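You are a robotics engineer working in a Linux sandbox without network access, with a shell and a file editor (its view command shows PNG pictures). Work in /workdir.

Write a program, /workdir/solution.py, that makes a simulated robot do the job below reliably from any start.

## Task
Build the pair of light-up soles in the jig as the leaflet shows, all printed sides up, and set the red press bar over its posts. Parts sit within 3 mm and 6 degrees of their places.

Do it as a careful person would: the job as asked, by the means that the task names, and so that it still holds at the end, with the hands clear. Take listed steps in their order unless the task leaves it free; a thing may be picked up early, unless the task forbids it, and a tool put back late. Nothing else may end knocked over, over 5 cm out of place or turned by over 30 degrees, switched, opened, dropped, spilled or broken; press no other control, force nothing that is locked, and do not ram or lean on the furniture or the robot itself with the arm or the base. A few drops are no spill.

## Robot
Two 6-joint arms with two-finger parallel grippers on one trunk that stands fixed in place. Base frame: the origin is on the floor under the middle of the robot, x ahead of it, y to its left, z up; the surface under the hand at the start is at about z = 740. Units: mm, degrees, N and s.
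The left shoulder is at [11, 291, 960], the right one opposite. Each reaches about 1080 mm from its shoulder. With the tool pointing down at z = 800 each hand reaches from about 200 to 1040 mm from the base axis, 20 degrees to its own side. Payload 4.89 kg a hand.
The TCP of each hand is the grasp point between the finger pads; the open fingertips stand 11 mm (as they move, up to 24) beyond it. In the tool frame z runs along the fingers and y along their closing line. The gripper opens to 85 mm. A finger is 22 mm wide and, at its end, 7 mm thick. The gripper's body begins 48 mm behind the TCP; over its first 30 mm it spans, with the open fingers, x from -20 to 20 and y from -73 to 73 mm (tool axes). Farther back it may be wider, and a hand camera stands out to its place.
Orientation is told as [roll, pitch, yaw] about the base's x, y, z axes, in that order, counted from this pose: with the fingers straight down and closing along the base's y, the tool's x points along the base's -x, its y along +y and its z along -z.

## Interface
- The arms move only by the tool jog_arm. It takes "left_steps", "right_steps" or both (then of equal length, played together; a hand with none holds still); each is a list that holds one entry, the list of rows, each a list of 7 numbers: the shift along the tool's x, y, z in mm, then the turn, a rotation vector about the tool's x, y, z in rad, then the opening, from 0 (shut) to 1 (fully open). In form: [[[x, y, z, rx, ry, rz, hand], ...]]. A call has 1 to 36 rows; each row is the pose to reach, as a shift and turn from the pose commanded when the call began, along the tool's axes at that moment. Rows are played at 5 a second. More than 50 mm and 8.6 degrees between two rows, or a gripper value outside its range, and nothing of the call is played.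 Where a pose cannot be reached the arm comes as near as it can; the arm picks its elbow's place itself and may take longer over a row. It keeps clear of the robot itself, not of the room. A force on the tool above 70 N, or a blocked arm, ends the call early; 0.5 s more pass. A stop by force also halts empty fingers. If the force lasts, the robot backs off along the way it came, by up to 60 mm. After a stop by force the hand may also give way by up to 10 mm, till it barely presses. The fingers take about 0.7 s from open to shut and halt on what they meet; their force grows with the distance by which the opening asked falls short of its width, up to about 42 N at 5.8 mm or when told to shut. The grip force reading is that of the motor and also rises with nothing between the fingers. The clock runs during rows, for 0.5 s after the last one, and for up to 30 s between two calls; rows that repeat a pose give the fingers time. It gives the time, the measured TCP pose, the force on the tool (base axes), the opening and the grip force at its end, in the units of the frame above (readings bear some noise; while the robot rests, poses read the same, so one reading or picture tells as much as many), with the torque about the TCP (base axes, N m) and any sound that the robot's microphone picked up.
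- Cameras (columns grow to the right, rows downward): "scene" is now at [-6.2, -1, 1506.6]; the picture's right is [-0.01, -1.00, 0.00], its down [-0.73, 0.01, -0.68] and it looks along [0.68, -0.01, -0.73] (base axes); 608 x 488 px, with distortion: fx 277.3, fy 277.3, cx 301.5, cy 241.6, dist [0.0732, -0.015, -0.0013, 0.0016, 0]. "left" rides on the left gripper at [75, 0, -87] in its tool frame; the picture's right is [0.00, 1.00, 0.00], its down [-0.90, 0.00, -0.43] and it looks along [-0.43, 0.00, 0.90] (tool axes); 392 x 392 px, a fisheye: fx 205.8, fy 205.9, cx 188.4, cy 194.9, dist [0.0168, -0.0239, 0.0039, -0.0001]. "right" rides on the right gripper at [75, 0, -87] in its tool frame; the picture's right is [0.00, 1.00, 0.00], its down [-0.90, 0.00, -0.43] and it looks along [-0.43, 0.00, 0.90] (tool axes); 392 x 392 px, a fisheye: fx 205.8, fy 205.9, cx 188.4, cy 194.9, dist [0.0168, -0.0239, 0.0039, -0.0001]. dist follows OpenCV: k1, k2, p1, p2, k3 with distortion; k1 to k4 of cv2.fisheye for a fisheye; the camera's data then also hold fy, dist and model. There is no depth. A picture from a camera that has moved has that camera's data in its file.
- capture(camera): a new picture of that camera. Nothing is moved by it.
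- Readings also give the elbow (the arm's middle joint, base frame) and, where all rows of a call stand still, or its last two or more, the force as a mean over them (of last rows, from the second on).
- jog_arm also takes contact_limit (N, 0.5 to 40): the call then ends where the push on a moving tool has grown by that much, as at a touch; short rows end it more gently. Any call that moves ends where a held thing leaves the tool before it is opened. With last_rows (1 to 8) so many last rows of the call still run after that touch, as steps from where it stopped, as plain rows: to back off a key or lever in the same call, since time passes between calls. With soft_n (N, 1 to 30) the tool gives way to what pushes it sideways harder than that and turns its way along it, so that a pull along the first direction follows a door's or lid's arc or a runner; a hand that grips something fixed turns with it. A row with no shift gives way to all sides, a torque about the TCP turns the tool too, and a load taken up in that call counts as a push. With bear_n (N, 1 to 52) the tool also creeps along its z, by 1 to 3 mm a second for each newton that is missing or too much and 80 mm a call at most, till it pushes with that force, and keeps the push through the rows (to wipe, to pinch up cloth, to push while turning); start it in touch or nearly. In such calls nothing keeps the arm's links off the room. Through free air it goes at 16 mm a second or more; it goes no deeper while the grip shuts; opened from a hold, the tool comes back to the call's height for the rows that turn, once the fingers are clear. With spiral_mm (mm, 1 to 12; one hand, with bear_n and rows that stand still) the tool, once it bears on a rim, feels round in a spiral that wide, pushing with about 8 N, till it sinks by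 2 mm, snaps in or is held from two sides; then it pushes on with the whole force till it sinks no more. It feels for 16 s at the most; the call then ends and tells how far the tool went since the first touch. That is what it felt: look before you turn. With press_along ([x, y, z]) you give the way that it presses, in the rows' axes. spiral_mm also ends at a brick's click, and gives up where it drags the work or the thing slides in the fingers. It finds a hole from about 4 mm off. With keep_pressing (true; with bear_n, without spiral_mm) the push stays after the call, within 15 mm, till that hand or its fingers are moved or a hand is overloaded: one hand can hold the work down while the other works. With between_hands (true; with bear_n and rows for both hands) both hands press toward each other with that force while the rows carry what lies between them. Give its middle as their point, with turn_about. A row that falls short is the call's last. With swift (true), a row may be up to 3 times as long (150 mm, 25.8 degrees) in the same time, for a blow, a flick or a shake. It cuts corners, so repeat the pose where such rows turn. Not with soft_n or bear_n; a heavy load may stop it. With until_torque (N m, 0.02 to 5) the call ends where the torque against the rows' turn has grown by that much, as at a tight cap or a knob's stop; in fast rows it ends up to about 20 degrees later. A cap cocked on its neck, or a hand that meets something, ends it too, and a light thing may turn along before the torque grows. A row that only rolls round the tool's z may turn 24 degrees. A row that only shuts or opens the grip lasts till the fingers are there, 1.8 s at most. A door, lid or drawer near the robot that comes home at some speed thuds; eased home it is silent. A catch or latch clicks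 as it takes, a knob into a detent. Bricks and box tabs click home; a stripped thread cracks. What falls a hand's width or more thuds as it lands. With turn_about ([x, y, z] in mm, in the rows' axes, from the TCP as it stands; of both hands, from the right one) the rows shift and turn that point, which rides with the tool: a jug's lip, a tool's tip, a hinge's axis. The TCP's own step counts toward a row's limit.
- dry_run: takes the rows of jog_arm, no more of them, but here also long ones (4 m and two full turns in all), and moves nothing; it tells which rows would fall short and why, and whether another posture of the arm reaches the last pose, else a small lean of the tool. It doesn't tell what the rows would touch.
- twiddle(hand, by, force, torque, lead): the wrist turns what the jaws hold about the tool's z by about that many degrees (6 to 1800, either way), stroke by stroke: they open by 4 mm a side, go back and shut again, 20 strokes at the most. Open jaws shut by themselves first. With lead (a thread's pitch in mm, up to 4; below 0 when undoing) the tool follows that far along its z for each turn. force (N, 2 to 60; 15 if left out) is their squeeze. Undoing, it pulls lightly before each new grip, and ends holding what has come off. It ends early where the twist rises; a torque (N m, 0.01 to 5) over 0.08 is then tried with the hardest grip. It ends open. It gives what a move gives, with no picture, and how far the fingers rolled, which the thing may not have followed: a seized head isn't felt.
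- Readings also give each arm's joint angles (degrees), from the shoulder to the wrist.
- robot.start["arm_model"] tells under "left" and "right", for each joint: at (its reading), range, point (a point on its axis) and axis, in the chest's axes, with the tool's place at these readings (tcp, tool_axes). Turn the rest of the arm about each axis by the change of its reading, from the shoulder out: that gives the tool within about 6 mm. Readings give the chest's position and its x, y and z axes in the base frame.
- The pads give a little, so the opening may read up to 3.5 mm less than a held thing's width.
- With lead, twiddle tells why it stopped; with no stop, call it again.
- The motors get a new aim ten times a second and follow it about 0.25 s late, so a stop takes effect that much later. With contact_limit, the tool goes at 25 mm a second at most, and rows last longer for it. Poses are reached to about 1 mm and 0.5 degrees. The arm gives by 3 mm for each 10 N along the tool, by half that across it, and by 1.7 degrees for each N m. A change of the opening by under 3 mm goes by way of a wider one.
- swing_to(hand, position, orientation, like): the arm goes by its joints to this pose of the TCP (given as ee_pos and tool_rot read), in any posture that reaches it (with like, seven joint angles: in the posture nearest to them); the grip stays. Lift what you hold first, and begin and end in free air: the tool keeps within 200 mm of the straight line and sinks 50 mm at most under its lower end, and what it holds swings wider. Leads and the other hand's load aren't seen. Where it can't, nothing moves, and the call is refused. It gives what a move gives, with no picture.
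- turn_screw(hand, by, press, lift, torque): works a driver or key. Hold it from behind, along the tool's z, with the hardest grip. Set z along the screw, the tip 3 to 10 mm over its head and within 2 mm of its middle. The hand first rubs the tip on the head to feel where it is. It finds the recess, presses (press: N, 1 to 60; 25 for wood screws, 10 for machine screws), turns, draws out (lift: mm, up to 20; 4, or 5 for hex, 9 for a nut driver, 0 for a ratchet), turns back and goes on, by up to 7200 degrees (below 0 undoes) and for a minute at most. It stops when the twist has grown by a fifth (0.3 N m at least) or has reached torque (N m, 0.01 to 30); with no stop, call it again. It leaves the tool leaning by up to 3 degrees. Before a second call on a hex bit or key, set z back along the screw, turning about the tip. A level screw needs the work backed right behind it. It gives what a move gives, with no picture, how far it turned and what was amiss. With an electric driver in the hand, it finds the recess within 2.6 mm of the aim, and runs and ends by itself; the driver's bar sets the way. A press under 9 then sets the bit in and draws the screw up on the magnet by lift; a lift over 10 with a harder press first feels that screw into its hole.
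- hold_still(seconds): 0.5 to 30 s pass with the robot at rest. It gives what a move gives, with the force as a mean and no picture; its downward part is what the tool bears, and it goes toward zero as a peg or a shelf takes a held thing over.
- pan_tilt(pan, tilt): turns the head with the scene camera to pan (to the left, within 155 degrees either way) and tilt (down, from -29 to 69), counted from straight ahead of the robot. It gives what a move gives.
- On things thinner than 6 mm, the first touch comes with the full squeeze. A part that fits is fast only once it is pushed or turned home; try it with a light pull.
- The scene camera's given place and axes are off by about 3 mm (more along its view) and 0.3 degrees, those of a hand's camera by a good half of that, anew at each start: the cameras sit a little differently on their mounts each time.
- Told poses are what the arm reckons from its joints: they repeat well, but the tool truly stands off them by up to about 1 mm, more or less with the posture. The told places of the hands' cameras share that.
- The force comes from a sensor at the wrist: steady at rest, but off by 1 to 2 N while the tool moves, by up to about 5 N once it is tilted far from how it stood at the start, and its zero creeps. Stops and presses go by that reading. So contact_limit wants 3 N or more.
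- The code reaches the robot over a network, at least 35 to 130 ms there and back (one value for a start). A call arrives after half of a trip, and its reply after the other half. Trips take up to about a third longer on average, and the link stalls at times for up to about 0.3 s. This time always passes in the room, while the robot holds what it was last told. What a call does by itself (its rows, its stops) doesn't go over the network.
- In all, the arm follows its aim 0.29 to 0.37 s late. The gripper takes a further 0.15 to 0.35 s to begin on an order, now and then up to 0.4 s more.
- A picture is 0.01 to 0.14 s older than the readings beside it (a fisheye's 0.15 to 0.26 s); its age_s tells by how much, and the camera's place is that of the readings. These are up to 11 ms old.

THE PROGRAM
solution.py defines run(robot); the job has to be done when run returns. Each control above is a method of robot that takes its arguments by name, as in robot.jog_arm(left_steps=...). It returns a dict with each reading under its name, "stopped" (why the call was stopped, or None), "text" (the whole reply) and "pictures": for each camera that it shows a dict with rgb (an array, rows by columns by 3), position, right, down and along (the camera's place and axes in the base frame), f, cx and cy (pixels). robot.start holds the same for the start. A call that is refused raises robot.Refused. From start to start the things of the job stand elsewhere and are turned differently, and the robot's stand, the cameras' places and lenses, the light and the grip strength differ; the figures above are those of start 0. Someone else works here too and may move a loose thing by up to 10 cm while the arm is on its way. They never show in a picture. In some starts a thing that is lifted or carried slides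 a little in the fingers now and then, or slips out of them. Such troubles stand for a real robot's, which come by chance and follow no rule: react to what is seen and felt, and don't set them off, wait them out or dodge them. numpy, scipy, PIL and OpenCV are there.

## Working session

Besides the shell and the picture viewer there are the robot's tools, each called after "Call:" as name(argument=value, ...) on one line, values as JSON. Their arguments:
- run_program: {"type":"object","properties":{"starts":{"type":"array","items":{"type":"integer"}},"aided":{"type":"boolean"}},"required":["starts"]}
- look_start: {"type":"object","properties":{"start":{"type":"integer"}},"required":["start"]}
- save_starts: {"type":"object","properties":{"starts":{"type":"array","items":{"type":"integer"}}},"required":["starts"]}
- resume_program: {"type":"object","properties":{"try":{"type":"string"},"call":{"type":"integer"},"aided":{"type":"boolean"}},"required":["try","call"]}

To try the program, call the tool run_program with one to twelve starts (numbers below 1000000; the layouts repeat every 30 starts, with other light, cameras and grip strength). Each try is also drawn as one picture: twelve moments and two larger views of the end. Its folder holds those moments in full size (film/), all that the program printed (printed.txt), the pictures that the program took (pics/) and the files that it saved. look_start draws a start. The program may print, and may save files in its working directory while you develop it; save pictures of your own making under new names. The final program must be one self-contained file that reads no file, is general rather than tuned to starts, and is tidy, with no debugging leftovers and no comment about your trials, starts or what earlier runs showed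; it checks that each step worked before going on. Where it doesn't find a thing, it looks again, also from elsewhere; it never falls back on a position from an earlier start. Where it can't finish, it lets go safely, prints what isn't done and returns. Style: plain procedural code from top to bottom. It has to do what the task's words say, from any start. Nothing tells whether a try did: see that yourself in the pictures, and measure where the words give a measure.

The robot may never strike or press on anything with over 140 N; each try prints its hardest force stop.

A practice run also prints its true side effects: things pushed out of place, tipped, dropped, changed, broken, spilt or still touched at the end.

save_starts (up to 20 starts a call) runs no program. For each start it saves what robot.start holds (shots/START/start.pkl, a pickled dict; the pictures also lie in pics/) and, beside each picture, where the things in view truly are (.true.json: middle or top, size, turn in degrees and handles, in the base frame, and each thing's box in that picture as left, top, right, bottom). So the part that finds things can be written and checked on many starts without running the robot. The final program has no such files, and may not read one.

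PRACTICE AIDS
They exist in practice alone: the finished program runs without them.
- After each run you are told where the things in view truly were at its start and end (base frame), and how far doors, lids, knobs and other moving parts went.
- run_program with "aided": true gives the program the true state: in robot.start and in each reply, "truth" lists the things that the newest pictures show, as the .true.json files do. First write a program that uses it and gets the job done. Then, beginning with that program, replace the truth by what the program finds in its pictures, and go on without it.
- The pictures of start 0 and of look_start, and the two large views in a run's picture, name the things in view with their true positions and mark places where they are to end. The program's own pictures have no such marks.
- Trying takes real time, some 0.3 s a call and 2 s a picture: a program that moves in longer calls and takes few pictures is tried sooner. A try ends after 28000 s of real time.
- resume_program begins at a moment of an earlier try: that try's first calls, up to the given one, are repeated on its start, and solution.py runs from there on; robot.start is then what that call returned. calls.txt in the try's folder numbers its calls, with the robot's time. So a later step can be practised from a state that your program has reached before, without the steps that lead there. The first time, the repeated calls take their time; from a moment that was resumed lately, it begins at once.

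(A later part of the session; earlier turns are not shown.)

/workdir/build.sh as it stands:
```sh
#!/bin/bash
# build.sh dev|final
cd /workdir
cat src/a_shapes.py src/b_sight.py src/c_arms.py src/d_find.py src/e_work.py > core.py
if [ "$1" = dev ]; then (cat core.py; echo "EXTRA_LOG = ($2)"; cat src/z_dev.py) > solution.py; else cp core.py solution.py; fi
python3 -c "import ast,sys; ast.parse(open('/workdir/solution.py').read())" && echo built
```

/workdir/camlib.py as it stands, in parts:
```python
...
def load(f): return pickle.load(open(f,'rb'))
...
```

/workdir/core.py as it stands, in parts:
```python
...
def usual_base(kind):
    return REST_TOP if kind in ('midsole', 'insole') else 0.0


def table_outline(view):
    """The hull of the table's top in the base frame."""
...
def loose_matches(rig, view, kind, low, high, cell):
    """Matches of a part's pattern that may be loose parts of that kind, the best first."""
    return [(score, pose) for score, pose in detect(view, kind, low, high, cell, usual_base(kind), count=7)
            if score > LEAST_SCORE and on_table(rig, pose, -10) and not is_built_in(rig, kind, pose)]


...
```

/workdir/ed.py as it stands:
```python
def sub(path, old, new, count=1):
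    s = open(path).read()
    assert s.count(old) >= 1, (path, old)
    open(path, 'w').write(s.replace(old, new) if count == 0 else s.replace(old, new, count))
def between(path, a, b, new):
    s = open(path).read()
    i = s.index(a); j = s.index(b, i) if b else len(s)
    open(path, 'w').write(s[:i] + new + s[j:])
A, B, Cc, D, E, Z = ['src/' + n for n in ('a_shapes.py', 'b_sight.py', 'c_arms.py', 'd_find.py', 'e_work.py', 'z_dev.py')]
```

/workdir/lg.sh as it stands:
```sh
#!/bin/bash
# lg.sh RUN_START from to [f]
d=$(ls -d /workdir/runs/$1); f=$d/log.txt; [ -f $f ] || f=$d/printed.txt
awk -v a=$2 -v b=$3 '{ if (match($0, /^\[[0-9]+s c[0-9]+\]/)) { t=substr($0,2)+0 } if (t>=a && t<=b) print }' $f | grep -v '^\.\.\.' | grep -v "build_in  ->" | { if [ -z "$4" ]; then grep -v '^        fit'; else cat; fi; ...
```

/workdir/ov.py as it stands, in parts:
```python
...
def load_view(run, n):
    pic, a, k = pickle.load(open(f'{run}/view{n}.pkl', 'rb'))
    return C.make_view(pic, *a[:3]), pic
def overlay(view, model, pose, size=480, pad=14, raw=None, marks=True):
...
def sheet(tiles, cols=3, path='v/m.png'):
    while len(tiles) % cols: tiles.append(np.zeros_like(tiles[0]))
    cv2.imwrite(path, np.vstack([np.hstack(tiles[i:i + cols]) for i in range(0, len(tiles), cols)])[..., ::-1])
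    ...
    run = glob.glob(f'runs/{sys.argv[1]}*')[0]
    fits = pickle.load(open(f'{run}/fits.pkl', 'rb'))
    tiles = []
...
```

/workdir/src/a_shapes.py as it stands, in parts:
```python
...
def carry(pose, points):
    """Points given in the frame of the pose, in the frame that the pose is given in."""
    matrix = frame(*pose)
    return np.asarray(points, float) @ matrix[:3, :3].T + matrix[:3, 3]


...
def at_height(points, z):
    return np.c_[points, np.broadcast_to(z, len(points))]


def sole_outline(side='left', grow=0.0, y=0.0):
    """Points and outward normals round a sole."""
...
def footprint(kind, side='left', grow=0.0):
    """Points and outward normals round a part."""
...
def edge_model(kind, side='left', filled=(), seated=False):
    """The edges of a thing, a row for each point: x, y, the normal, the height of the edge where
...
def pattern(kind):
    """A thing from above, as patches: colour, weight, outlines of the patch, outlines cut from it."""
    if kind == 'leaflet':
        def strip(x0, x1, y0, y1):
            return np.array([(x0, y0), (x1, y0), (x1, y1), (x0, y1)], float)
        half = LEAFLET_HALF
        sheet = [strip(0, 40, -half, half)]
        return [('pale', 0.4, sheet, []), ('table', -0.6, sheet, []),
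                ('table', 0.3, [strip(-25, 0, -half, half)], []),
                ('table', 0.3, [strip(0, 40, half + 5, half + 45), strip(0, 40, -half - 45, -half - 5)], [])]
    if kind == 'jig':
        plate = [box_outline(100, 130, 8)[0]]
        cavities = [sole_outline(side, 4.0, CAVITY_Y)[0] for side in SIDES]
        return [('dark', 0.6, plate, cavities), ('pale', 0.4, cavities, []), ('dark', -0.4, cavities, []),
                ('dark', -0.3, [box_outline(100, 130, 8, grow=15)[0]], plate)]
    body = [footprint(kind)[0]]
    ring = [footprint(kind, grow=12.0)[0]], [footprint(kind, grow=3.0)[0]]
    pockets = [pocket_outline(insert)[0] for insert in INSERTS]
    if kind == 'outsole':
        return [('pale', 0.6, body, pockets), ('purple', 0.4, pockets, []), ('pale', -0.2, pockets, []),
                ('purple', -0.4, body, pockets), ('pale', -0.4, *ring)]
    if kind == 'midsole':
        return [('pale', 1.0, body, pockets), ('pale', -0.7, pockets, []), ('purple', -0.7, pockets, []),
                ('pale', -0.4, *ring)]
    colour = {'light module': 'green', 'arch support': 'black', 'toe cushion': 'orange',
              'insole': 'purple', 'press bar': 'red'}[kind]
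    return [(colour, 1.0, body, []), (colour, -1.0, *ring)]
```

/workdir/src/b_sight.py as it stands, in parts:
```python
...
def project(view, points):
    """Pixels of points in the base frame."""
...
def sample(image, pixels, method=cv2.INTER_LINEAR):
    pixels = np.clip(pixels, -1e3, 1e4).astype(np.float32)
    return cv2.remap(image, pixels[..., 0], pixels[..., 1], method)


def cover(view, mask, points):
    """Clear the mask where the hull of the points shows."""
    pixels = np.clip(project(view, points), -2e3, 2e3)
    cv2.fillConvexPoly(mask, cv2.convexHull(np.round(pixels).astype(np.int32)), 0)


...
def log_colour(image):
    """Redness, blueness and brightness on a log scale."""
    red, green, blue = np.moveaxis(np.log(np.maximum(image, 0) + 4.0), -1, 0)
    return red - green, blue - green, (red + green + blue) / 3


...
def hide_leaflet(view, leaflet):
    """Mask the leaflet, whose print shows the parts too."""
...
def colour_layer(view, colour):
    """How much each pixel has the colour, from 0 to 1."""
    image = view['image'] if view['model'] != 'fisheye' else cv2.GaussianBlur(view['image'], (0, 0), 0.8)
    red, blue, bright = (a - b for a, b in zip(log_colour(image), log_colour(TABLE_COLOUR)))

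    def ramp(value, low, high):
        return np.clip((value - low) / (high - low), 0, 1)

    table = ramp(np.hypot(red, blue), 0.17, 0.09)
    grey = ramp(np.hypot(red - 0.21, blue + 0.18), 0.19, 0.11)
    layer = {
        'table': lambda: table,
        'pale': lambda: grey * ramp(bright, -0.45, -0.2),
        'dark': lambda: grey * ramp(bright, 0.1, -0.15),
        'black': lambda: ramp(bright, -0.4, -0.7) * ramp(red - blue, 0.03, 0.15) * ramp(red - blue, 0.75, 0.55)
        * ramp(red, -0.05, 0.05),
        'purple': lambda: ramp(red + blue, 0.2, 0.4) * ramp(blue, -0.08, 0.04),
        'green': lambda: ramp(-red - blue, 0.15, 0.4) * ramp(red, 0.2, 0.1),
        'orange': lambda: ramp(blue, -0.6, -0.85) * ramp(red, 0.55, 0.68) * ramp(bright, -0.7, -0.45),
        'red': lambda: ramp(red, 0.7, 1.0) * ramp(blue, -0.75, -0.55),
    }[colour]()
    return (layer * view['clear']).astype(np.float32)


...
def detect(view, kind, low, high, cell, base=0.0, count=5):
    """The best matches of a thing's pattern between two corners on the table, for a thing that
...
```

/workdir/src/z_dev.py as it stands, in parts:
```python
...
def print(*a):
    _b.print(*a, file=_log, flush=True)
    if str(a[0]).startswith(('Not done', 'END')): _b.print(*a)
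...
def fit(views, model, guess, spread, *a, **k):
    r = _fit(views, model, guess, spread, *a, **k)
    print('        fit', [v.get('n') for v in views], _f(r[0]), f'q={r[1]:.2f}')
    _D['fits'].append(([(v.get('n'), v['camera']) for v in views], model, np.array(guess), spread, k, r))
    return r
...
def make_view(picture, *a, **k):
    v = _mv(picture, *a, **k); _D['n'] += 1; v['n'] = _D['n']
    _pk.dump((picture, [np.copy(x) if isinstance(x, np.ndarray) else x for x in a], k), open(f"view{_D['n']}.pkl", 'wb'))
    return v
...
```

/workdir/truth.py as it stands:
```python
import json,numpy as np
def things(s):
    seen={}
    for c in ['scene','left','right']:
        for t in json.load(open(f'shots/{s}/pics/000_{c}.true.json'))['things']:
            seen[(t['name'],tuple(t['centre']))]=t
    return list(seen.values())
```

```bash
cd /workdir && ./build.sh dev && cat > t_close.py <<'EOF'
import sys, glob, pickle, numpy as np, cv2, core as C, ov
# close-ups of hover views for every kind
run='runs/010_start0'
fits=pickle.load(open(run+'/fits.pkl','rb'))
tiles=[]
for f in fits:
    if len(f[0])==2:
        for n,cam in f[0]:
            v,_=ov.load_view(run,n); v['camera']=cam
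            img=ov.overlay(v,f[1],f[5][0],size=240,marks=False)
            cv2.putText(img,f'{n} q={f[5][1]:.2f}',(4,14),0,0.45,(255,255,255),1)
            tiles.append(img)
ov.sheet(tiles[4:28],6)
EOF
python3 t_close.py; for s in 2 7 11; do echo == $s; grep -v '^        fit' runs/010_start$s/printed.txt | grep -E 'identify|build_in \[|Not done|END|STOP' | tail -12 | cut -c1-150; done
```

```text
built
== 2
[206s c119] > build_in [ arch support (672.15 793.15 740 30 0 0)] {}
[210s c121]   identify [arch support] -> None 
[213s c123] > build_in [ arch support (672.15 793.15 740 30 0 0)] {}
[217s c125]   identify [arch support] -> None 
[220s c127] > build_in [ arch support (672.15 793.15 740 30 0 0)] {}
[223s c129]   identify [arch support] -> None 
[226s c131] > build_in [ arch support (672.15 793.15 740 30 0 0)] {}
[230s c133]   identify [arch support] -> None 
[233s c135] > build_in [ arch support (672.15 793.15 740 30 0 0)] {}
[237s c137]   identify [arch support] -> None 
Not done: arch support
END [240s c139] 4 done; views 40 cpu 11
== 7
[244s c131] > build_in [ arch support (681.15 799.15 740 30 0 0)] {}
[248s c133]   identify [arch support] -> None 
[251s c135] > build_in [ arch support (681.15 799.15 740 30 0 0)] {}
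[256s c137]   identify [arch support] -> None 
[258s c139] > build_in [ arch support (675.15 793.15 740 30 0 0)] {}
[263s c141]   identify [arch support] -> None 
[266s c143] > build_in [ arch support (675.15 796.15 740 30 0 0)] {}
[270s c145]   identify [arch support] -> None 
[272s c147] > build_in [ arch support (675.15 796.15 740 45 0 0)] {}
[276s c149]   identify [arch support] -> None 
Not done: arch support
END [280s c151] 4 done; views 41 cpu 12
== 11
[243s c138]   identify [arch support] -> [left (552.63 -199.06 754.7 11.4 -11.12 -7.3)] 
[245s c140]   identify [arch support] -> [left (499.82 -262.98 690.18 103.55 9.52 -21.19)] 
[248s c142]   identify [arch support] -> None 
[250s c144] > build_in [ arch support (672.15 793.15 740 30 0 0)] {}
[254s c146]   identify [arch support] -> None 
[258s c148] > build_in [ arch support (612.15 -196.85 740 75 0 0)] {}
[262s c150]   identify [arch support] -> [left (552.93 -199 755.32 11.48 -12.29 -7.79)] 
[264s c152]   identify [arch support] -> None 
[267s c154] > build_in [ arch support (672.15 793.15 740 30 0 0)] {}
[271s c156]   identify [arch support] -> None 
Not done: arch support
END [274s c158] 4 done; views 47 cpu 15
```

View /workdir/v/m.png

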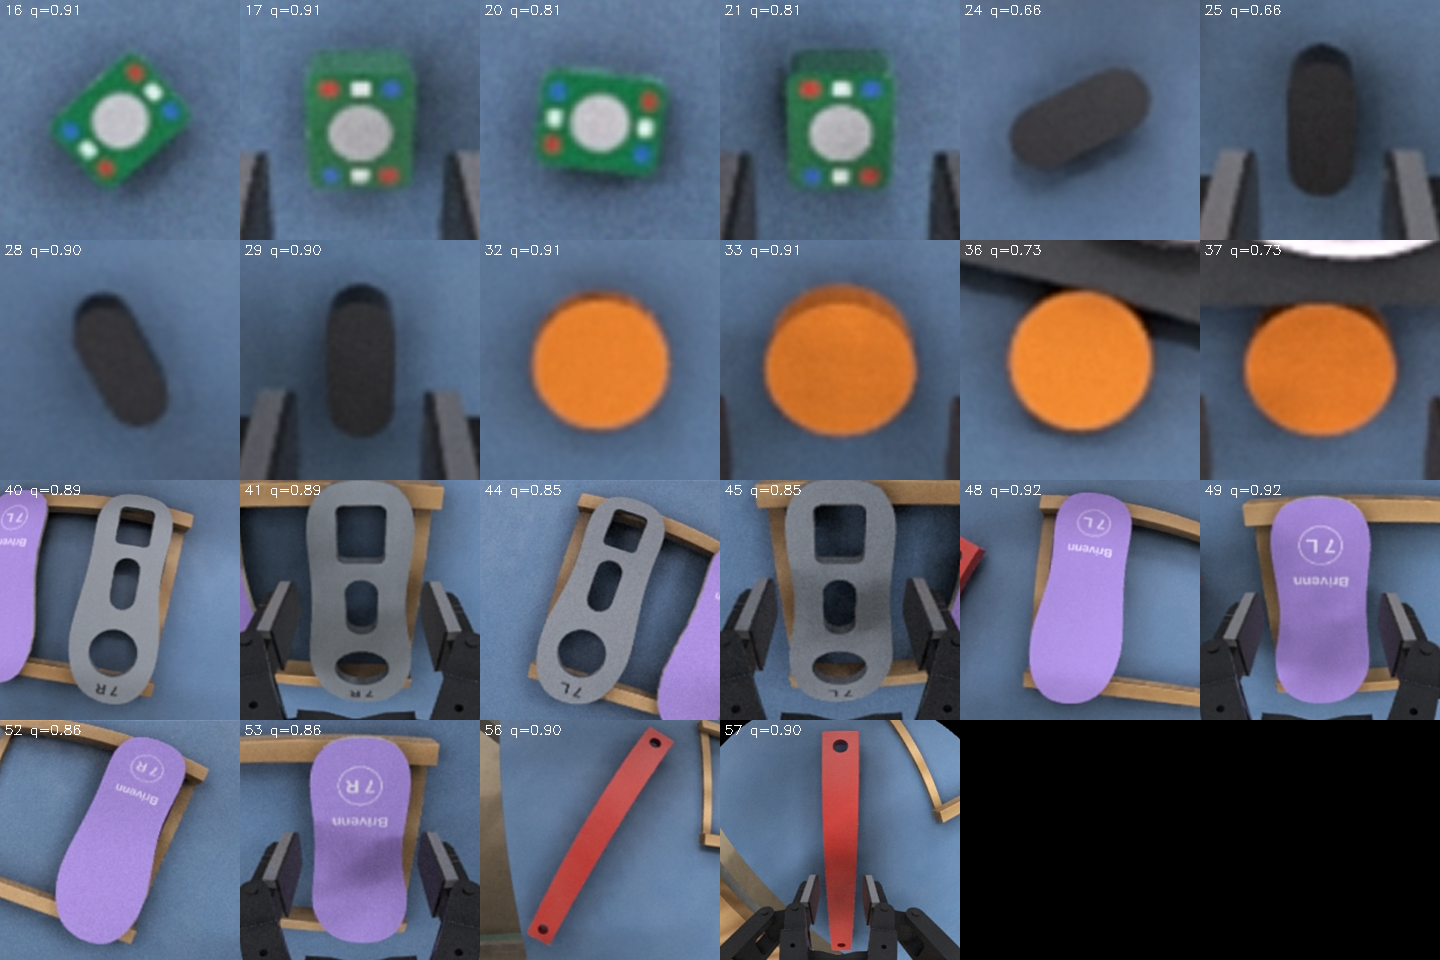

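```bash
cd /workdir && cat > t_arch.py <<'EOF'
import pickle, numpy as np, cv2, core as C, sys
from truth import things
np.set_printoptions(precision=2, suppress=True, linewidth=200)
rows=[];tiles=[]
for s in range(40):
    pic=pickle.load(open(f'shots/{s}/start.pkl','rb'))['pictures']['scene']; T=things(s)
    v=C.make_view(pic)
    lc=np.stack([a-b for a,b in zip(C.log_colour(v['image']),C.log_colour(C.TABLE_COLOUR))],-1)
    for t in T:
        if 'arch' in t['name']:
            p=C.project(v,np.array(t['centre'],float)+[0,0,3]); c,r=np.round(p).astype(int)
            w=lc[r-3:r+4,c-3:c+4].reshape(-1,3); k=np.argsort(w[:,2])[:4]
            rows.append(w[k].mean(0))
            tiles.append(cv2.resize(np.clip(v['image'][r-14:r+15,c-14:c+15],0,255).astype(np.uint8),(116,116),interpolation=cv2.INTER_NEAREST))
rows=np.array(rows); print(len(rows)); print(np.percentile(np.c_[rows,rows[:,0]-rows[:,1]],[0,5,25,50,75,95,100],axis=0))
import ov; ov.sheet(tiles[:72],12)
EOF
python3 t_arch.py
```

```text
80
[[-0.83 -0.09 -2.43 -1.15]
 [-0.4  -0.02 -2.13 -0.63]
 [-0.12  0.07 -1.66 -0.28]
 [-0.05  0.1  -1.47 -0.16]
 [ 0.03  0.17 -1.24 -0.04]
 [ 0.11  0.31 -1.09  0.09]
 [ 0.19  0.5  -0.93  0.27]]
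```

View /workdir/v/m.png

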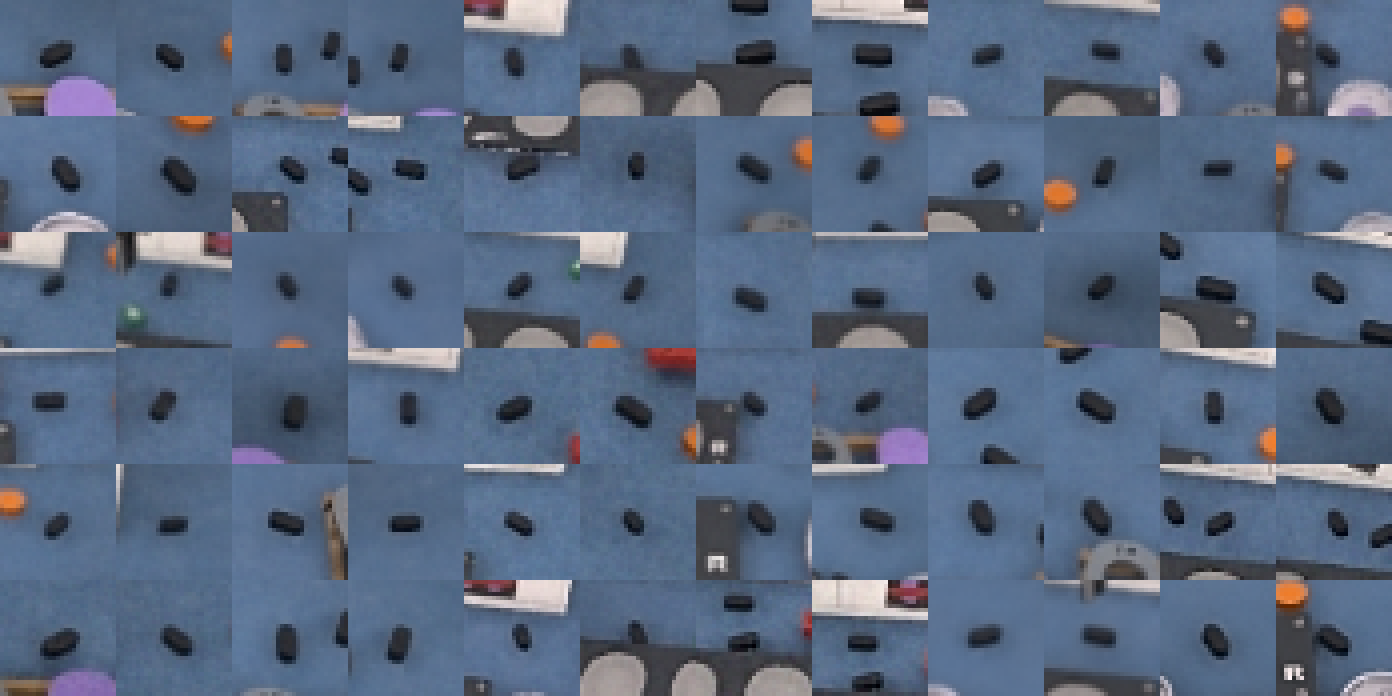

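```bash
cd /workdir && python3 - <<'EOF'
from ed import *
sub(B, """        'black': lambda: ramp(bright, -0.4, -0.7) * ramp(red - blue, 0.03, 0.15) * ramp(red - blue, 0.75, 0.55)
        * ramp(red, -0.05, 0.05),
""", """        'black': lambda: ramp(bright, -0.3, -0.6) * ramp(red - blue, 0.75, 0.55) * ramp(red + blue, -0.45, -0.25)
        * (ramp(red - blue, 0.03, 0.15) if close else 1.0),
""")
sub(B, """    image = view['image'] if view['model'] != 'fisheye' else cv2.GaussianBlur(view['image'], (0, 0), 0.8)
""", """    close = view['model'] == 'fisheye'
    image = cv2.GaussianBlur(view['image'], (0, 0), 0.8) if close else view['image']
""")
sub(A, """    colour = {'light module': 'green', 'arch support': 'black', 'toe cushion': 'orange',
              'insole': 'purple', 'press bar': 'red'}[kind]
""", """    if kind == 'arch support':
        return [('black', 0.9, body, []), ('black', -0.7, *ring), ('table', 0.1, *ring), ('pale', -0.3, *ring)]
    colour = {'light module': 'green', 'toe cushion': 'orange', 'insole': 'purple', 'press bar': 'red'}[kind]
""")
EOF
./build.sh dev; cat > t_scene.py <<'EOF'
import pickle, numpy as np, collections, sys, itertools, core as C
from truth import things
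np.set_printoptions(precision=2, suppress=True, linewidth=200)
res=collections.defaultdict(list)
kinds=[k for k in C.STEPS if len(sys.argv)<2 or any(a in k for a in sys.argv[1:])]
for s in range(0,40):
    st=pickle.load(open(f'shots/{s}/start.pkl','rb')); pic=st['pictures']['scene']; T=things(s)
    v=C.make_view(pic)
    jg=C.detect(v,'jig',C.WORK_LOW,C.WORK_HIGH,4,count=1)[0][1]
    lf=C.detect(v,'leaflet',jg[:2]+[100,-400],jg[:2]+[500,400],5,count=1)[0][1]
    rig=dict(table=C.table_outline(v),done=[])
    C.hide_leaflet(v,lf)
    for h in C.SIDES: C.cover(v,v['clear'],C.carry([*st[h+'_ee_pos'],0,0,0],list(itertools.product((-100,40),(-75,75),(-20,200)))))
    line=''
    for k in kinds:
        tr=[t for t in T if k in t['name']]
        M=C.loose_matches(rig,v,k,C.WORK_LOW,C.WORK_HIGH,3.0)
        for t in tr:
            d=[np.linalg.norm(m[1][:2]-t['centre'][:2]) for m in M]+[99]; i=int(np.argmin(d))
            if d[i]<22: res[k,'hit'].append(M[i][0])
            if d[i]>=22 or i>=len(tr): line+=f" [{k} rank {i} d {d[i]:.0f} {M[i][0] if i<len(M) else 0:.2f} at {t['centre'][:2]}; best {M[0][0]:.2f} {M[0][1][:2]}]"
        res[k,'false'].append(max([m[0] for m in M if min(np.linalg.norm(m[1][:2]-t['centre'][:2]) for t in tr)>25]+[0]))
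    if line: print(s,line)
for k in sorted(res): print(k,np.percentile(res[k],[0,10,50,90,100]).round(2))
EOF
python3 t_scene.py arch
```

```text
built
3  [arch support rank 0 d 59 0.73 at [798.0, 106.0]; best 0.73 [741.15  91.15]]
12  [arch support rank 6 d 99 0.00 at [917.0, 267.0]; best 0.86 [936.15  91.15]]
16  [arch support rank 6 d 99 0.00 at [707.0, -210.0]; best 0.89 [795.15 -79.85]]
34  [arch support rank 6 d 99 0.00 at [878.0, 143.0]; best 0.90 [837.15 -10.85]]
('arch support', 'false') [0.58 0.61 0.64 0.67 0.69]
('arch support', 'hit') [0.69 0.77 0.88 0.91 0.93]
```

```bash
cd /workdir && grep -n "left the tool" -r runs/010_*/printed.txt | cut -c1-260; ./lg.sh 010_start1 80 135 | cut -c1-200 | head -30
```

```text
runs/010_start1/printed.txt:43:      move left  STOP (595.1 128.4 844.7 -1.2 0.2 0.1) want (585.69 98.38 792.07 -0.09 0.08 0) F [-0.6, 0.9, 0.2] T [-0.09, -0.07, -0.02] gap 51.5 stopped in row 10 (left hand): the held thing left the tool; the commanded pose is
[85s c47]   check_seat [right outsole left] -> (-0.22 0.04 -0.33 -0.25 -0.35 -0) 
[85s c47] > build_in [ outsole (698.76 354.76 740 -6 0 0)] {}
[94s c51]   identify [outsole] -> [right (703.96 353.5 741.03 -8.92 -0.17 -0.03)] 
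      plan {hand=left grip=(-28 0 27.7 0 0 0) width=58.50 direct=True cost=5.33}
      move left touch ok (675.8 358.3 768.2 -8.9 -0.2 -0.2) want (676.18 357.75 768.46 -8.88 0 0) F [-0.1, 0.8, 0.9] gap 68.0  
      move left  ok (675.8 358 768.7 -8.9 -0.1 0.2) want  F [0.1, 0.1, 0.9] gap 58.8  
[104s c57]   grasp [outsole right] -> (28.37 -0.27 -27.9 0.02 -0.08 -0.25) 
[104s c57] > insert [ outsole right left (28.37 -0.27 -27.9 0.02 -0.08 -0.25) 58.50] {}
      move left  STOP (595.1 128.4 844.7 -1.2 0.2 0.1) want (585.69 98.38 792.07 -0.09 0.08 0) F [-0.6, 0.9, 0.2] gap 51.5 : the held thing left the tool; the commanded pose is now the 
[107s c58]   insert  -> False 
      move left  ok (596 128.6 844.4 -1.3 0.2 0.1) want  F [-0.1, 0.5, 0.1] gap 63.6  
[113s c63]   check_seat [left outsole right] -> None 
[117s c65]   survey [] ->  
[117s c65] > build_in [ outsole (536.76 489.76 740 -12 0 0)] {}
[121s c67]   identify [outsole] -> None 
[124s c69]   survey [] ->  
[124s c69] > build_in [ outsole (536.76 489.76 740 -12 0 0)] {}
[128s c71]   identify [outsole] -> None 
[130s c73]   survey [] ->  
[130s c73] > build_in [ outsole (536.76 489.76 740 -12 0 0)] {}
[134s c75]   identify [outsole] -> None 
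```

```bash
cd /workdir && cat > t_arch2.py <<'EOF'
import pickle, numpy as np, collections, sys, itertools, core as C
from truth import things
np.set_printoptions(precision=2, suppress=True, linewidth=200)
data=[]
for s in range(0,40):
    st=pickle.load(open(f'shots/{s}/start.pkl','rb')); pic=st['pictures']['scene']; T=things(s)
    v=C.make_view(pic)
    jg=C.detect(v,'jig',C.WORK_LOW,C.WORK_HIGH,4,count=1)[0][1]
    lf=C.detect(v,'leaflet',jg[:2]+[100,-400],jg[:2]+[500,400],5,count=1)[0][1]
    rig=dict(table=C.table_outline(v),done=[]); C.hide_leaflet(v,lf)
    data.append((s,v,rig,T,jg))
k='arch support'
body=[C.footprint(k)[0]]
for g0,g1,w in ((3,12,(0.9,-0.7,0.1,-0.3)),(3,12,(0.8,-0.8,0.2,-0.5)),(3,10,(1,-1,0,-0.6)),(3,12,(0.7,-0.6,0.3,-0.5)),(2,9,(0.8,-0.8,0.2,-0.8))):
    ring=[C.footprint(k,grow=g1)[0]],[C.footprint(k,grow=g0)[0]]
    C.pattern=lambda kind:[('black',w[0],body,[]),('black',w[1],*ring),('table',w[2],*ring),('pale',w[3],*ring)]
    hit=[];false=[];where=collections.Counter();bad=[]
    for s,v,rig,T,jg in data:
        tr=[t for t in T if k in t['name']]
        M=C.loose_matches(rig,v,k,C.WORK_LOW,C.WORK_HIGH,3.0)
        for t in tr:
            d=[np.linalg.norm(m[1][:2]-t['centre'][:2]) for m in M]+[99]; i=int(np.argmin(d))
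            if d[i]<22: hit.append(M[i][0])
            if d[i]>=22 or i>=2: bad.append((s,i))
        F=[m for m in M if min(np.linalg.norm(m[1][:2]-t['centre'][:2]) for t in tr)>25]
        if F:
            false.append(F[0][0]); near=min(T,key=lambda t:np.linalg.norm(F[0][1][:2]-t['centre'][:2]))
            where['jig' if (np.abs(F[0][1][:2]-jg[:2])<[110,140]).all() else near['name'][-8:]]+=1
    print(g0,g1,w,np.percentile(hit,[0,10,50]),np.percentile(false,[50,90,100]),dict(where),bad)
EOF
python3 t_arch2.py
```

```text
3 12 (0.9, -0.7, 0.1, -0.3) [0.68 0.76 0.88] [0.64 0.68 0.73] {'t insole': 7, 'ress bar': 8, ' cushion': 5, 't module': 4, 'den rest': 10, ' midsole': 4, ' support': 2} []
3 12 (0.8, -0.8, 0.2, -0.5) [0.63 0.72 0.87] [0.56 0.62 0.66] {'den rest': 11, 'ress bar': 10, ' cushion': 5, 't insole': 4, 't module': 4, ' midsole': 4, ' support': 2} []
3 10 (1, -1, 0, -0.6) [0.55 0.68 0.81] [0.57 0.63 0.69] {'t insole': 6, 'ress bar': 8, ' cushion': 3, 'den rest': 15, 't module': 3, ' midsole': 4, ' support': 1} [(19, 6)]
3 12 (0.7, -0.6, 0.3, -0.5) [0.67 0.76 0.89] [0.58 0.64 0.67] {'den rest': 7, 'ress bar': 10, ' cushion': 3, 't insole': 6, 't module': 7, ' midsole': 4, ' support': 2, ' outsole': 1} []
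2 9 (0.8, -0.8, 0.2, -0.8) [0.42 0.65 0.77] [0.52 0.57 0.62] {'den rest': 13, 'ress bar': 11, ' cushion': 3, 't insole': 6, 't module': 3, ' midsole': 3, ' support': 1} [(8, 6)]
```

```bash
cd /workdir && python3 - <<'EOF'
from ed import *
sub(B, """        'black': lambda: ramp(bright, -0.3, -0.6) * ramp(red - blue, 0.75, 0.55) * ramp(red + blue, -0.45, -0.25)
        * (ramp(red - blue, 0.03, 0.15) if close else 1.0),
""", """        'black': lambda: ramp(image.max(-1), 105, 75) * (ramp(red - blue, 0.03, 0.15) if close else 1.0)
        * ramp(red - blue, 0.85, 0.6),
""")
sub(A, "[('black', 0.9, body, []), ('black', -0.7, *ring), ('table', 0.1, *ring), ('pale', -0.3, *ring)]", "[('black', 0.75, body, []), ('black', -0.65, *ring), ('table', 0.25, *ring), ('pale', -0.5, *ring)]")
EOF
./build.sh dev; sed -i 's/^for g0,g1,w in .*/for g0,g1,w in ((3,12,(0.75,-0.65,0.25,-0.5)),(3,12,(0.9,-0.7,0.1,-0.5))):/' t_arch2.py; python3 t_arch2.py
```

```text
built
3 12 (0.75, -0.65, 0.25, -0.5) [0.65 0.77 0.89] [0.59 0.64 0.67] {'t module': 13, 'ress bar': 8, ' cushion': 2, 'den rest': 6, 't insole': 6, ' midsole': 3, ' support': 1, ' outsole': 1} []
3 12 (0.9, -0.7, 0.1, -0.5) [0.66 0.76 0.88] [0.63 0.68 0.72] {'t module': 7, 'ress bar': 7, ' cushion': 2, 'den rest': 12, 't insole': 8, ' midsole': 3, ' support': 1} []
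```

```bash
cd /workdir && cat >> t_arch2.py <<'EOF'
import cv2, ov
tiles=[]
for s,v,rig,T,jg in data[:24]:
    tr=[t for t in T if k in t['name']]
    M=C.loose_matches(rig,v,k,C.WORK_LOW,C.WORK_HIGH,3.0)
    F=[m for m in M if min(np.linalg.norm(m[1][:2]-t['centre'][:2]) for t in tr)>25]
    c,r=np.round(C.project(v,F[0][1][:3]+[0,0,8])).astype(int)
    t=cv2.resize(np.clip(np.pad(v['image'],((20,20),(20,20),(0,0)))[r:r+41,c:c+41],0,255).astype(np.uint8),(164,164),interpolation=cv2.INTER_NEAREST)
    cv2.circle(t,(82,82),20,(255,255,0),1); cv2.putText(t,f'{F[0][0]:.2f}',(2,12),0,0.4,(255,255,255)); tiles.append(t)
ov.sheet(tiles,8)
EOF
python3 t_arch2.py
```

```text
3 12 (0.75, -0.65, 0.25, -0.5) [0.65 0.77 0.89] [0.59 0.64 0.67] {'t module': 13, 'ress bar': 8, ' cushion': 2, 'den rest': 6, 't insole': 6, ' midsole': 3, ' support': 1, ' outsole': 1} []
3 12 (0.9, -0.7, 0.1, -0.5) [0.66 0.76 0.88] [0.63 0.68 0.72] {'t module': 7, 'ress bar': 7, ' cushion': 2, 'den rest': 12, 't insole': 8, ' midsole': 3, ' support': 1} []
```

View /workdir/v/m.png

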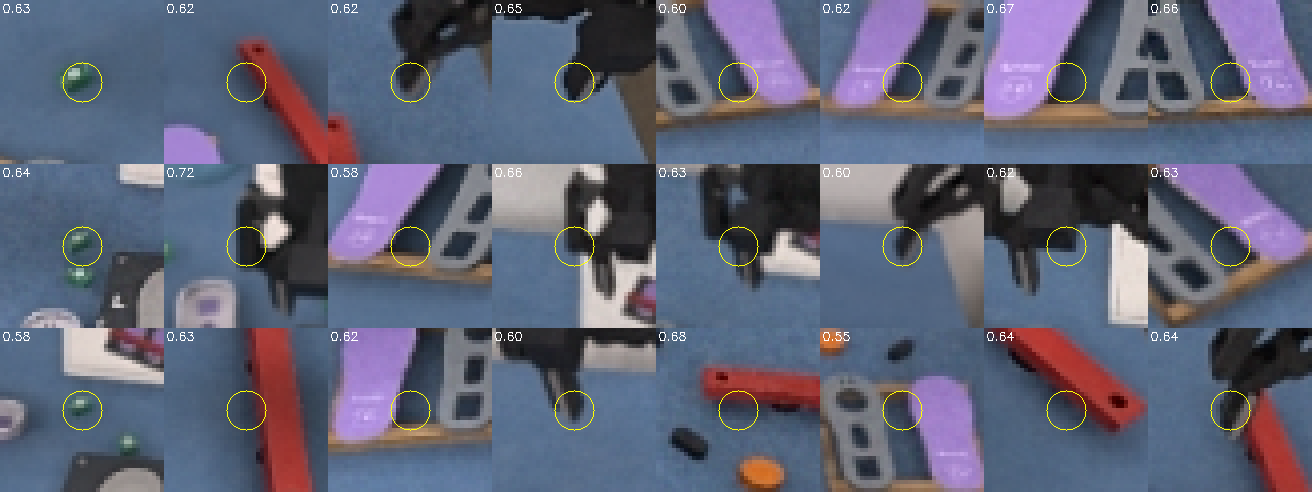

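```bash
cd /workdir && python3 - <<'EOF'
import ov, cv2, numpy as np, core as C, glob
run='runs/010_start1'
tiles=[]
for n in (12,13,14,15,16,17):
    v,p=ov.load_view(run,n)
    im=np.clip(v['image'],0,255).astype(np.uint8)
    if v['model']!='fisheye':
        c,r=np.round(C.project(v,np.array([680.,330,750]))).astype(int); im=im[r-55:r+55,c-55:c+55]
    t=cv2.resize(im,(420,420),interpolation=cv2.INTER_CUBIC); cv2.putText(t,str(n),(4,14),0,0.5,(255,255,255)); tiles.append(t)
ov.sheet(tiles,3)
EOF
sed -n 55,60p runs/010_start1/calls.txt | cut -c1-250; ls runs/010_start1/film
```

```text
55 100.5 s jog_arm
56 102.8 s jog_arm
57 104.2 s jog_arm
58 106.8 s jog_arm
59 109.0 s jog_arm
60 110.4 s jog_arm
00_0s.png
01_16s.png
02_28s.png
03_48s.png
04_60s.png
05_79s.png
06_91s.png
07_109s.png
08_117s.png
09_130s.png
10_143s.png
11_155s.png
```

View /workdir/v/m.png

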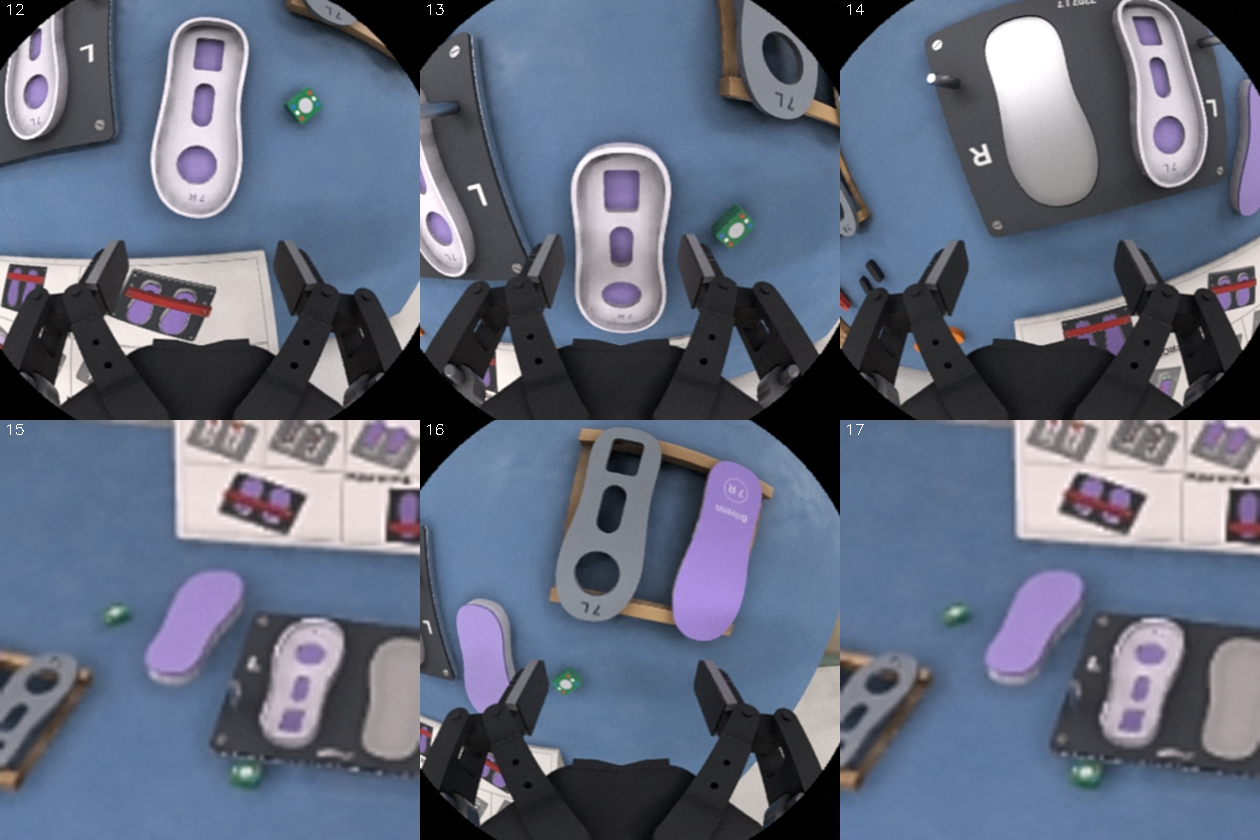

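```bash
cd /workdir && python3 - <<'EOF'
import ov, cv2, numpy as np, core as C, pickle
run='runs/010_start0'
fits=pickle.load(open(run+'/fits.pkl','rb'))
tiles=[]
for n,marks in ((39,False),(43,False),(43,True),(42,False),(51,False),(59,False)):
    f=[f for f in fits if f[0][-1][0]==n][0]
    v,_=ov.load_view(run,n); v['camera']=f[0][-1][1]
    if n==39: f=[f for f in fits if f[0][-1][0]==n][-1]
    t=ov.overlay(v,f[1],f[5][0],size=440,marks=marks); cv2.putText(t,f'{n} {f[5][1]:.2f}',(4,14),0,0.5,(255,255,255)); tiles.append(t)
ov.sheet(tiles,3)
EOF
head -c 900 shots/0/pics/000_scene.true.json
```

```text
{"time_s": 0.0, "things": [{"name": "left outsole", "centre": [746.0, -147.0, 749.0], "size": [73.0, 168.0, 19.0], "yaw": -100.0, "tilt": 0, "foot_top_z": [740.0, 759.0], "box": [327, 216, 347, 251]}, {"name": "light module", "centre": [838.0, 73.0, 746.0], "size": [22.0, 28.0, 12.0], "yaw": 161.0, "tilt": 0, "foot_top_z": [740.0, 752.0], "box": [276, 215, 284, 221]}, {"name": "arch support", "centre": [765.0, -350.0, 746.0], "size": [16.0, 36.0, 12.0], "yaw": -150.0, "tilt": 0, "foot_top_z": [740.0, 752.0], "box": [385, 226, 394, 233]}, {"name": "toe cushion", "centre": [782.0, -6.0, 746.0], "size": [34.0, 34.0, 12.0], "yaw": -85.0, "tilt": 0, "foot_top_z": [740.0, 752.0], "box": [295, 224, 304, 229]}, {"name": "left midsole", "centre": [574.0, 403.0, 759.0], "size": [65.0, 160.0, 7.0], "yaw": -109.0, "tilt": 0, "foot_top_z": [756.0, 763.0], "box": [157, 251, 196, 289]}, {"name": "left 
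```

View /workdir/v/m.png

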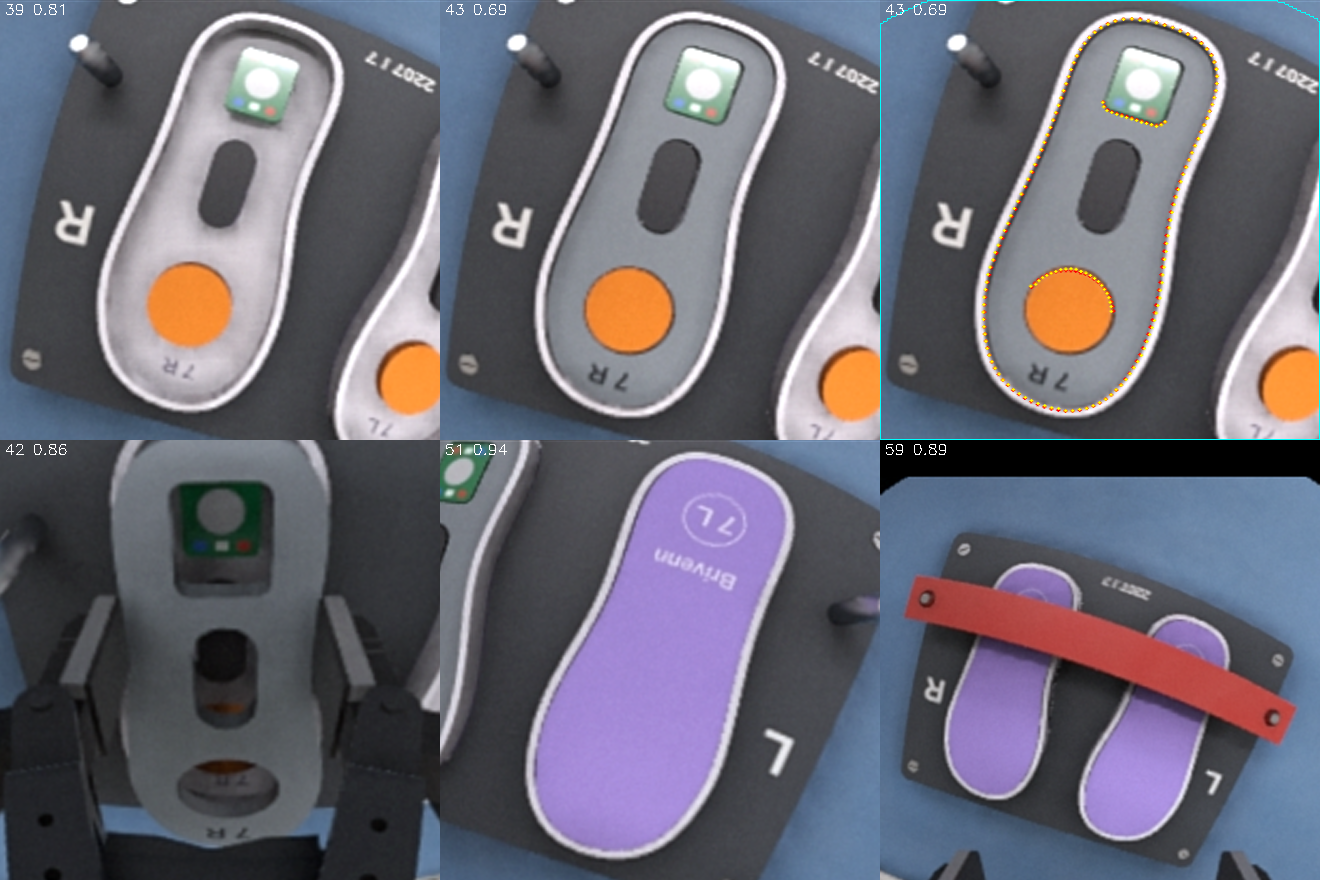

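```bash
cd /workdir && cat > t_col.py <<'EOF'
import ov, glob, pickle, re, numpy as np, core as C, cv2
from truth import things
np.set_printoptions(precision=2, suppress=True, linewidth=200)
def body(side):
    p=C.sole_outline(side,-6.0)[0]; return p
out={'mid':[], 'out':[], 'midh':[], 'outh':[]}
def col(v,pts):
    px=C.project(v,pts)[None]; ok=C.sample(v['clear'],px,cv2.INTER_NEAREST)[0]>0
    if ok.mean()<0.8: return None
    c=np.median(C.sample(v['image'],px)[0][ok],axis=0)
    return np.array(C.log_colour(c))-C.log_colour(C.TABLE_COLOUR)
for run in sorted(glob.glob('runs/010_*')):
    s=int(run.split('start')[1]); T=things(s)
    fits=pickle.load(open(run+'/fits.pkl','rb'))
    for n in range(2,38):
        try: v,_=ov.load_view(run,n)
        except FileNotFoundError: break
        if v['model']!='fisheye': continue
        for t in T:
            if 'midsole' in t['name'] and np.linalg.norm(v['camera'][:2,3]-t['centre'][:2])<170:
                c=col(v,C.carry([*t['centre'][:2],763,t['yaw']+90],C.at_height(body(t['name'].split()[0]),0)))
                if c is not None: out['mid'].append(c)
    for f in fits:
        if abs(f[1][:,0].max()-84.1)<0.3 and f[5][1]>0.7 and len(f[0])==1 and f[0][0][1][2,3]>900:
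            v,_=ov.load_view(run,f[0][0][0]); side='left' if f[1][:130,1][f[1][:130,0]>78].mean()<0 else 'right'
            c=col(v,C.carry(f[5][0][:6],C.at_height(body(side),9)))
            if c is not None: out['out'].append(c)
for s in range(40):
    v=C.make_view(pickle.load(open(f'shots/{s}/start.pkl','rb'))['pictures']['scene'])
    for t in things(s):
        for k in ('mid','out'):
            if k+'sole' in t['name']:
                out[k+'h'].append(col(v,C.carry([*t['centre'][:2],t['foot_top_z'][1]-(0 if k=='mid' else 6),t['yaw']+90],C.at_height(body(t['name'].split()[0]),0))))
for k,a in out.items(): print(k,len(a)); print(np.percentile(a,[0,5,50,95,100],axis=0).T)
EOF
python3 t_col.py
```

```text
mid 19
[[ 0.17  0.17  0.19  0.2   0.2 ]
 [-0.18 -0.18 -0.17 -0.16 -0.16]
 [-0.03  0.07  0.12  0.22  0.25]]
out 69
[[ 0.19  0.24  0.26  0.27  0.27]
 [-0.21 -0.2  -0.19 -0.17 -0.17]
 [ 0.18  0.38  0.48  0.54  0.61]]
midh 80
[[ 0.17  0.2   0.21  0.26  0.28]
 [-0.3  -0.21 -0.18 -0.16 -0.09]
 [-0.31 -0.2   0.02  0.13  0.14]]
outh 80
[[ 0.24  0.26  0.28  0.28  0.29]
 [-0.2  -0.2  -0.18 -0.15 -0.13]
 [ 0.09  0.23  0.43  0.49  0.52]]
```

```bash
cd /workdir && python3 - <<'EOF'
from ed import *
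# colours
sub(B, """        'pale': lambda: grey * ramp(bright, -0.45, -0.2),
""", """        'pale': lambda: neutral * ramp(bright, -0.45, -0.2),
        'grey': lambda: neutral * ramp(bright, -0.45, -0.2) * ramp(bright + 3 * red, 1.1, 0.9),
        'white': lambda: neutral * ramp(bright + 3 * red, 0.7, 0.95) * ramp(bright, -0.45, -0.2),
""")
sub(B, "    grey = ramp(np.hypot(red - 0.21", "    neutral = ramp(np.hypot(red - 0.21")
sub(B, "'dark': lambda: grey * ramp", "'dark': lambda: neutral * ramp")
sub(A, """        return [('pale', 0.6, body, pockets), ('purple', 0.4, pockets, []), ('pale', -0.2, pockets, []),
                ('purple', -0.4, body, pockets), ('pale', -0.4, *ring)]""",
"""        return [('white', 0.6, body, pockets), ('purple', 0.4, pockets, []), ('white', -0.2, pockets, []),
                ('purple', -0.4, body, pockets), ('white', -0.4, *ring)]""")
sub(A, """        return [('pale', 1.0, body, pockets), ('pale', -0.7, pockets, []), ('purple', -0.7, pockets, []),
                ('pale', -0.4, *ring)]""", """        return [('grey', 1.0, body, pockets), ('grey', -0.7, pockets, []), ('purple', -0.7, pockets, []),
                ('grey', -0.4, *ring)]""")
EOF
./build.sh dev; python3 t_scene.py; cat > t_id.py <<'EOF'
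# detection scores and fit qualities of the finds in hand views
import ov, glob, pickle, numpy as np, core as C, collections, sys
from truth import things
np.set_printoptions(precision=2, suppress=True, linewidth=200)
res=collections.defaultdict(list)
for run in sorted(glob.glob('runs/010_*')):
    fits=pickle.load(open(run+'/fits.pkl','rb'))
    for f in fits:
        if len(f[0])==2 and f[5][1]>0.6:
            kind=min(C.STEPS,key=lambda k:abs(C.edge_model(k)[:,0].max()-f[1][:,0].max())+abs(len(C.edge_model(k))-len(f[1]))*0.1)
            v,_=ov.load_view(run,f[0][0][0]); p=f[5][0]
            sc,g=C.detect(v,kind,p[:2]-20,p[:2]+20,1.5 if kind in C.INSERTS else 2.5,C.usual_base(kind),1)[0]
            res[kind].append((sc,C.fit([v],f[1],p,C.LYING)[1]))
for k,a in res.items(): print(k,len(a),np.sort(np.array(a)[:,0])[:8],np.sort(np.array(a)[:,1])[:8])
EOF
python3 t_id.py; python3 t_dims.py 'toe cushion' 010 2>&1 | tail -8
```

```text
built
0  [light module rank 1 d 99 0.00 at [838.0, 73.0]; best 0.69 [766.59 395.59]]
3  [light module rank 1 d 99 0.00 at [794.0, 212.0]; best 0.66 [727.59 287.59]] [arch support rank 0 d 59 0.67 at [798.0, 106.0]; best 0.67 [741.15  91.15]]
outsole 16 [0.79 0.79 0.8  0.8  0.8  0.81 0.81 0.82] [0.83 0.84 0.85 0.85 0.86 0.87 0.88 0.88]
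light module 16 [0.72 0.72 0.73 0.73 0.73 0.73 0.73 0.73] [0.77 0.77 0.84 0.86 0.87 0.89 0.92 0.92]
arch support 3 [0.97 0.98 0.98] [0.72 0.76 0.95]
toe cushion 2 [0.93 0.94] [0.93 0.94]
midsole 2 [0.85 0.89] [0.9  0.91]
insole 2 [0.95 0.99] [0.89 0.95]
press bar 1 [0.89] [0.9]
2
[16.9  16.9  16.9  12.    6.45] -> [16.9  16.9  16.9  12.08 17.1 ] rms 0.19645655187780897 18.35107136054138
runs/010_start0 [ 942.51 -306.99  739.82    0.04] [-0.88 -0.02  0.8   0.01]
runs/010_start0 [782.77  -5.79 740.73  -0.1 ] [ 0.07  0.02 -0.7  -0.02]Traceback (most recent call last):
  File "/workdir/t_scene.py", line 21, in <module>
    if d[i]>=22 or i>=len(tr): line+=f" [{k} rank {i} d {d[i]:.0f} {M[i][0] if i<len(M) else 0:.2f} at {t['centre'][:2]}; best {M[0][0]:.2f} {M[0][1][:2]}]"
                                                                                                                                ~^^^
IndexError: list index out of range
```

```bash
cd /workdir && sed -i 's/; best {M\[0\]\[0\]:.2f} {M\[0\]\[1\]\[:2\]}\]"/]"/; s/^    for h in C.SIDES: C.cover.*//' t_scene.py && python3 t_scene.py | cut -c1-200
```

```text
7  [toe cushion rank 1 d 99 0.00 at [849.0, 132.0]]
('arch support', 'false') [0.51 0.55 0.59 0.64 0.67]
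('arch support', 'hit') [0.65 0.77 0.89 0.91 0.94]
('insole', 'false') [0.45 0.46 0.49 0.5  0.51]
('insole', 'hit') [0.74 0.79 0.88 0.93 0.96]
('light module', 'false') [0. 0. 0. 0. 0.]
('light module', 'hit') [0.47 0.62 0.68 0.73 0.76]
('midsole', 'false') [0.35 0.35 0.36 0.38 0.38]
('midsole', 'hit') [0.69 0.72 0.76 0.8  0.82]
('outsole', 'false') [0.32 0.34 0.35 0.37 0.38]
('outsole', 'hit') [0.45 0.61 0.71 0.75 0.8 ]
('press bar', 'false') [0.37 0.49 0.57 0.59 0.6 ]
('press bar', 'hit') [0.66 0.8  0.88 0.92 0.93]
('toe cushion', 'false') [0. 0. 0. 0. 0.]
('toe cushion', 'hit') [0.42 0.52 0.68 0.77 0.82]
```

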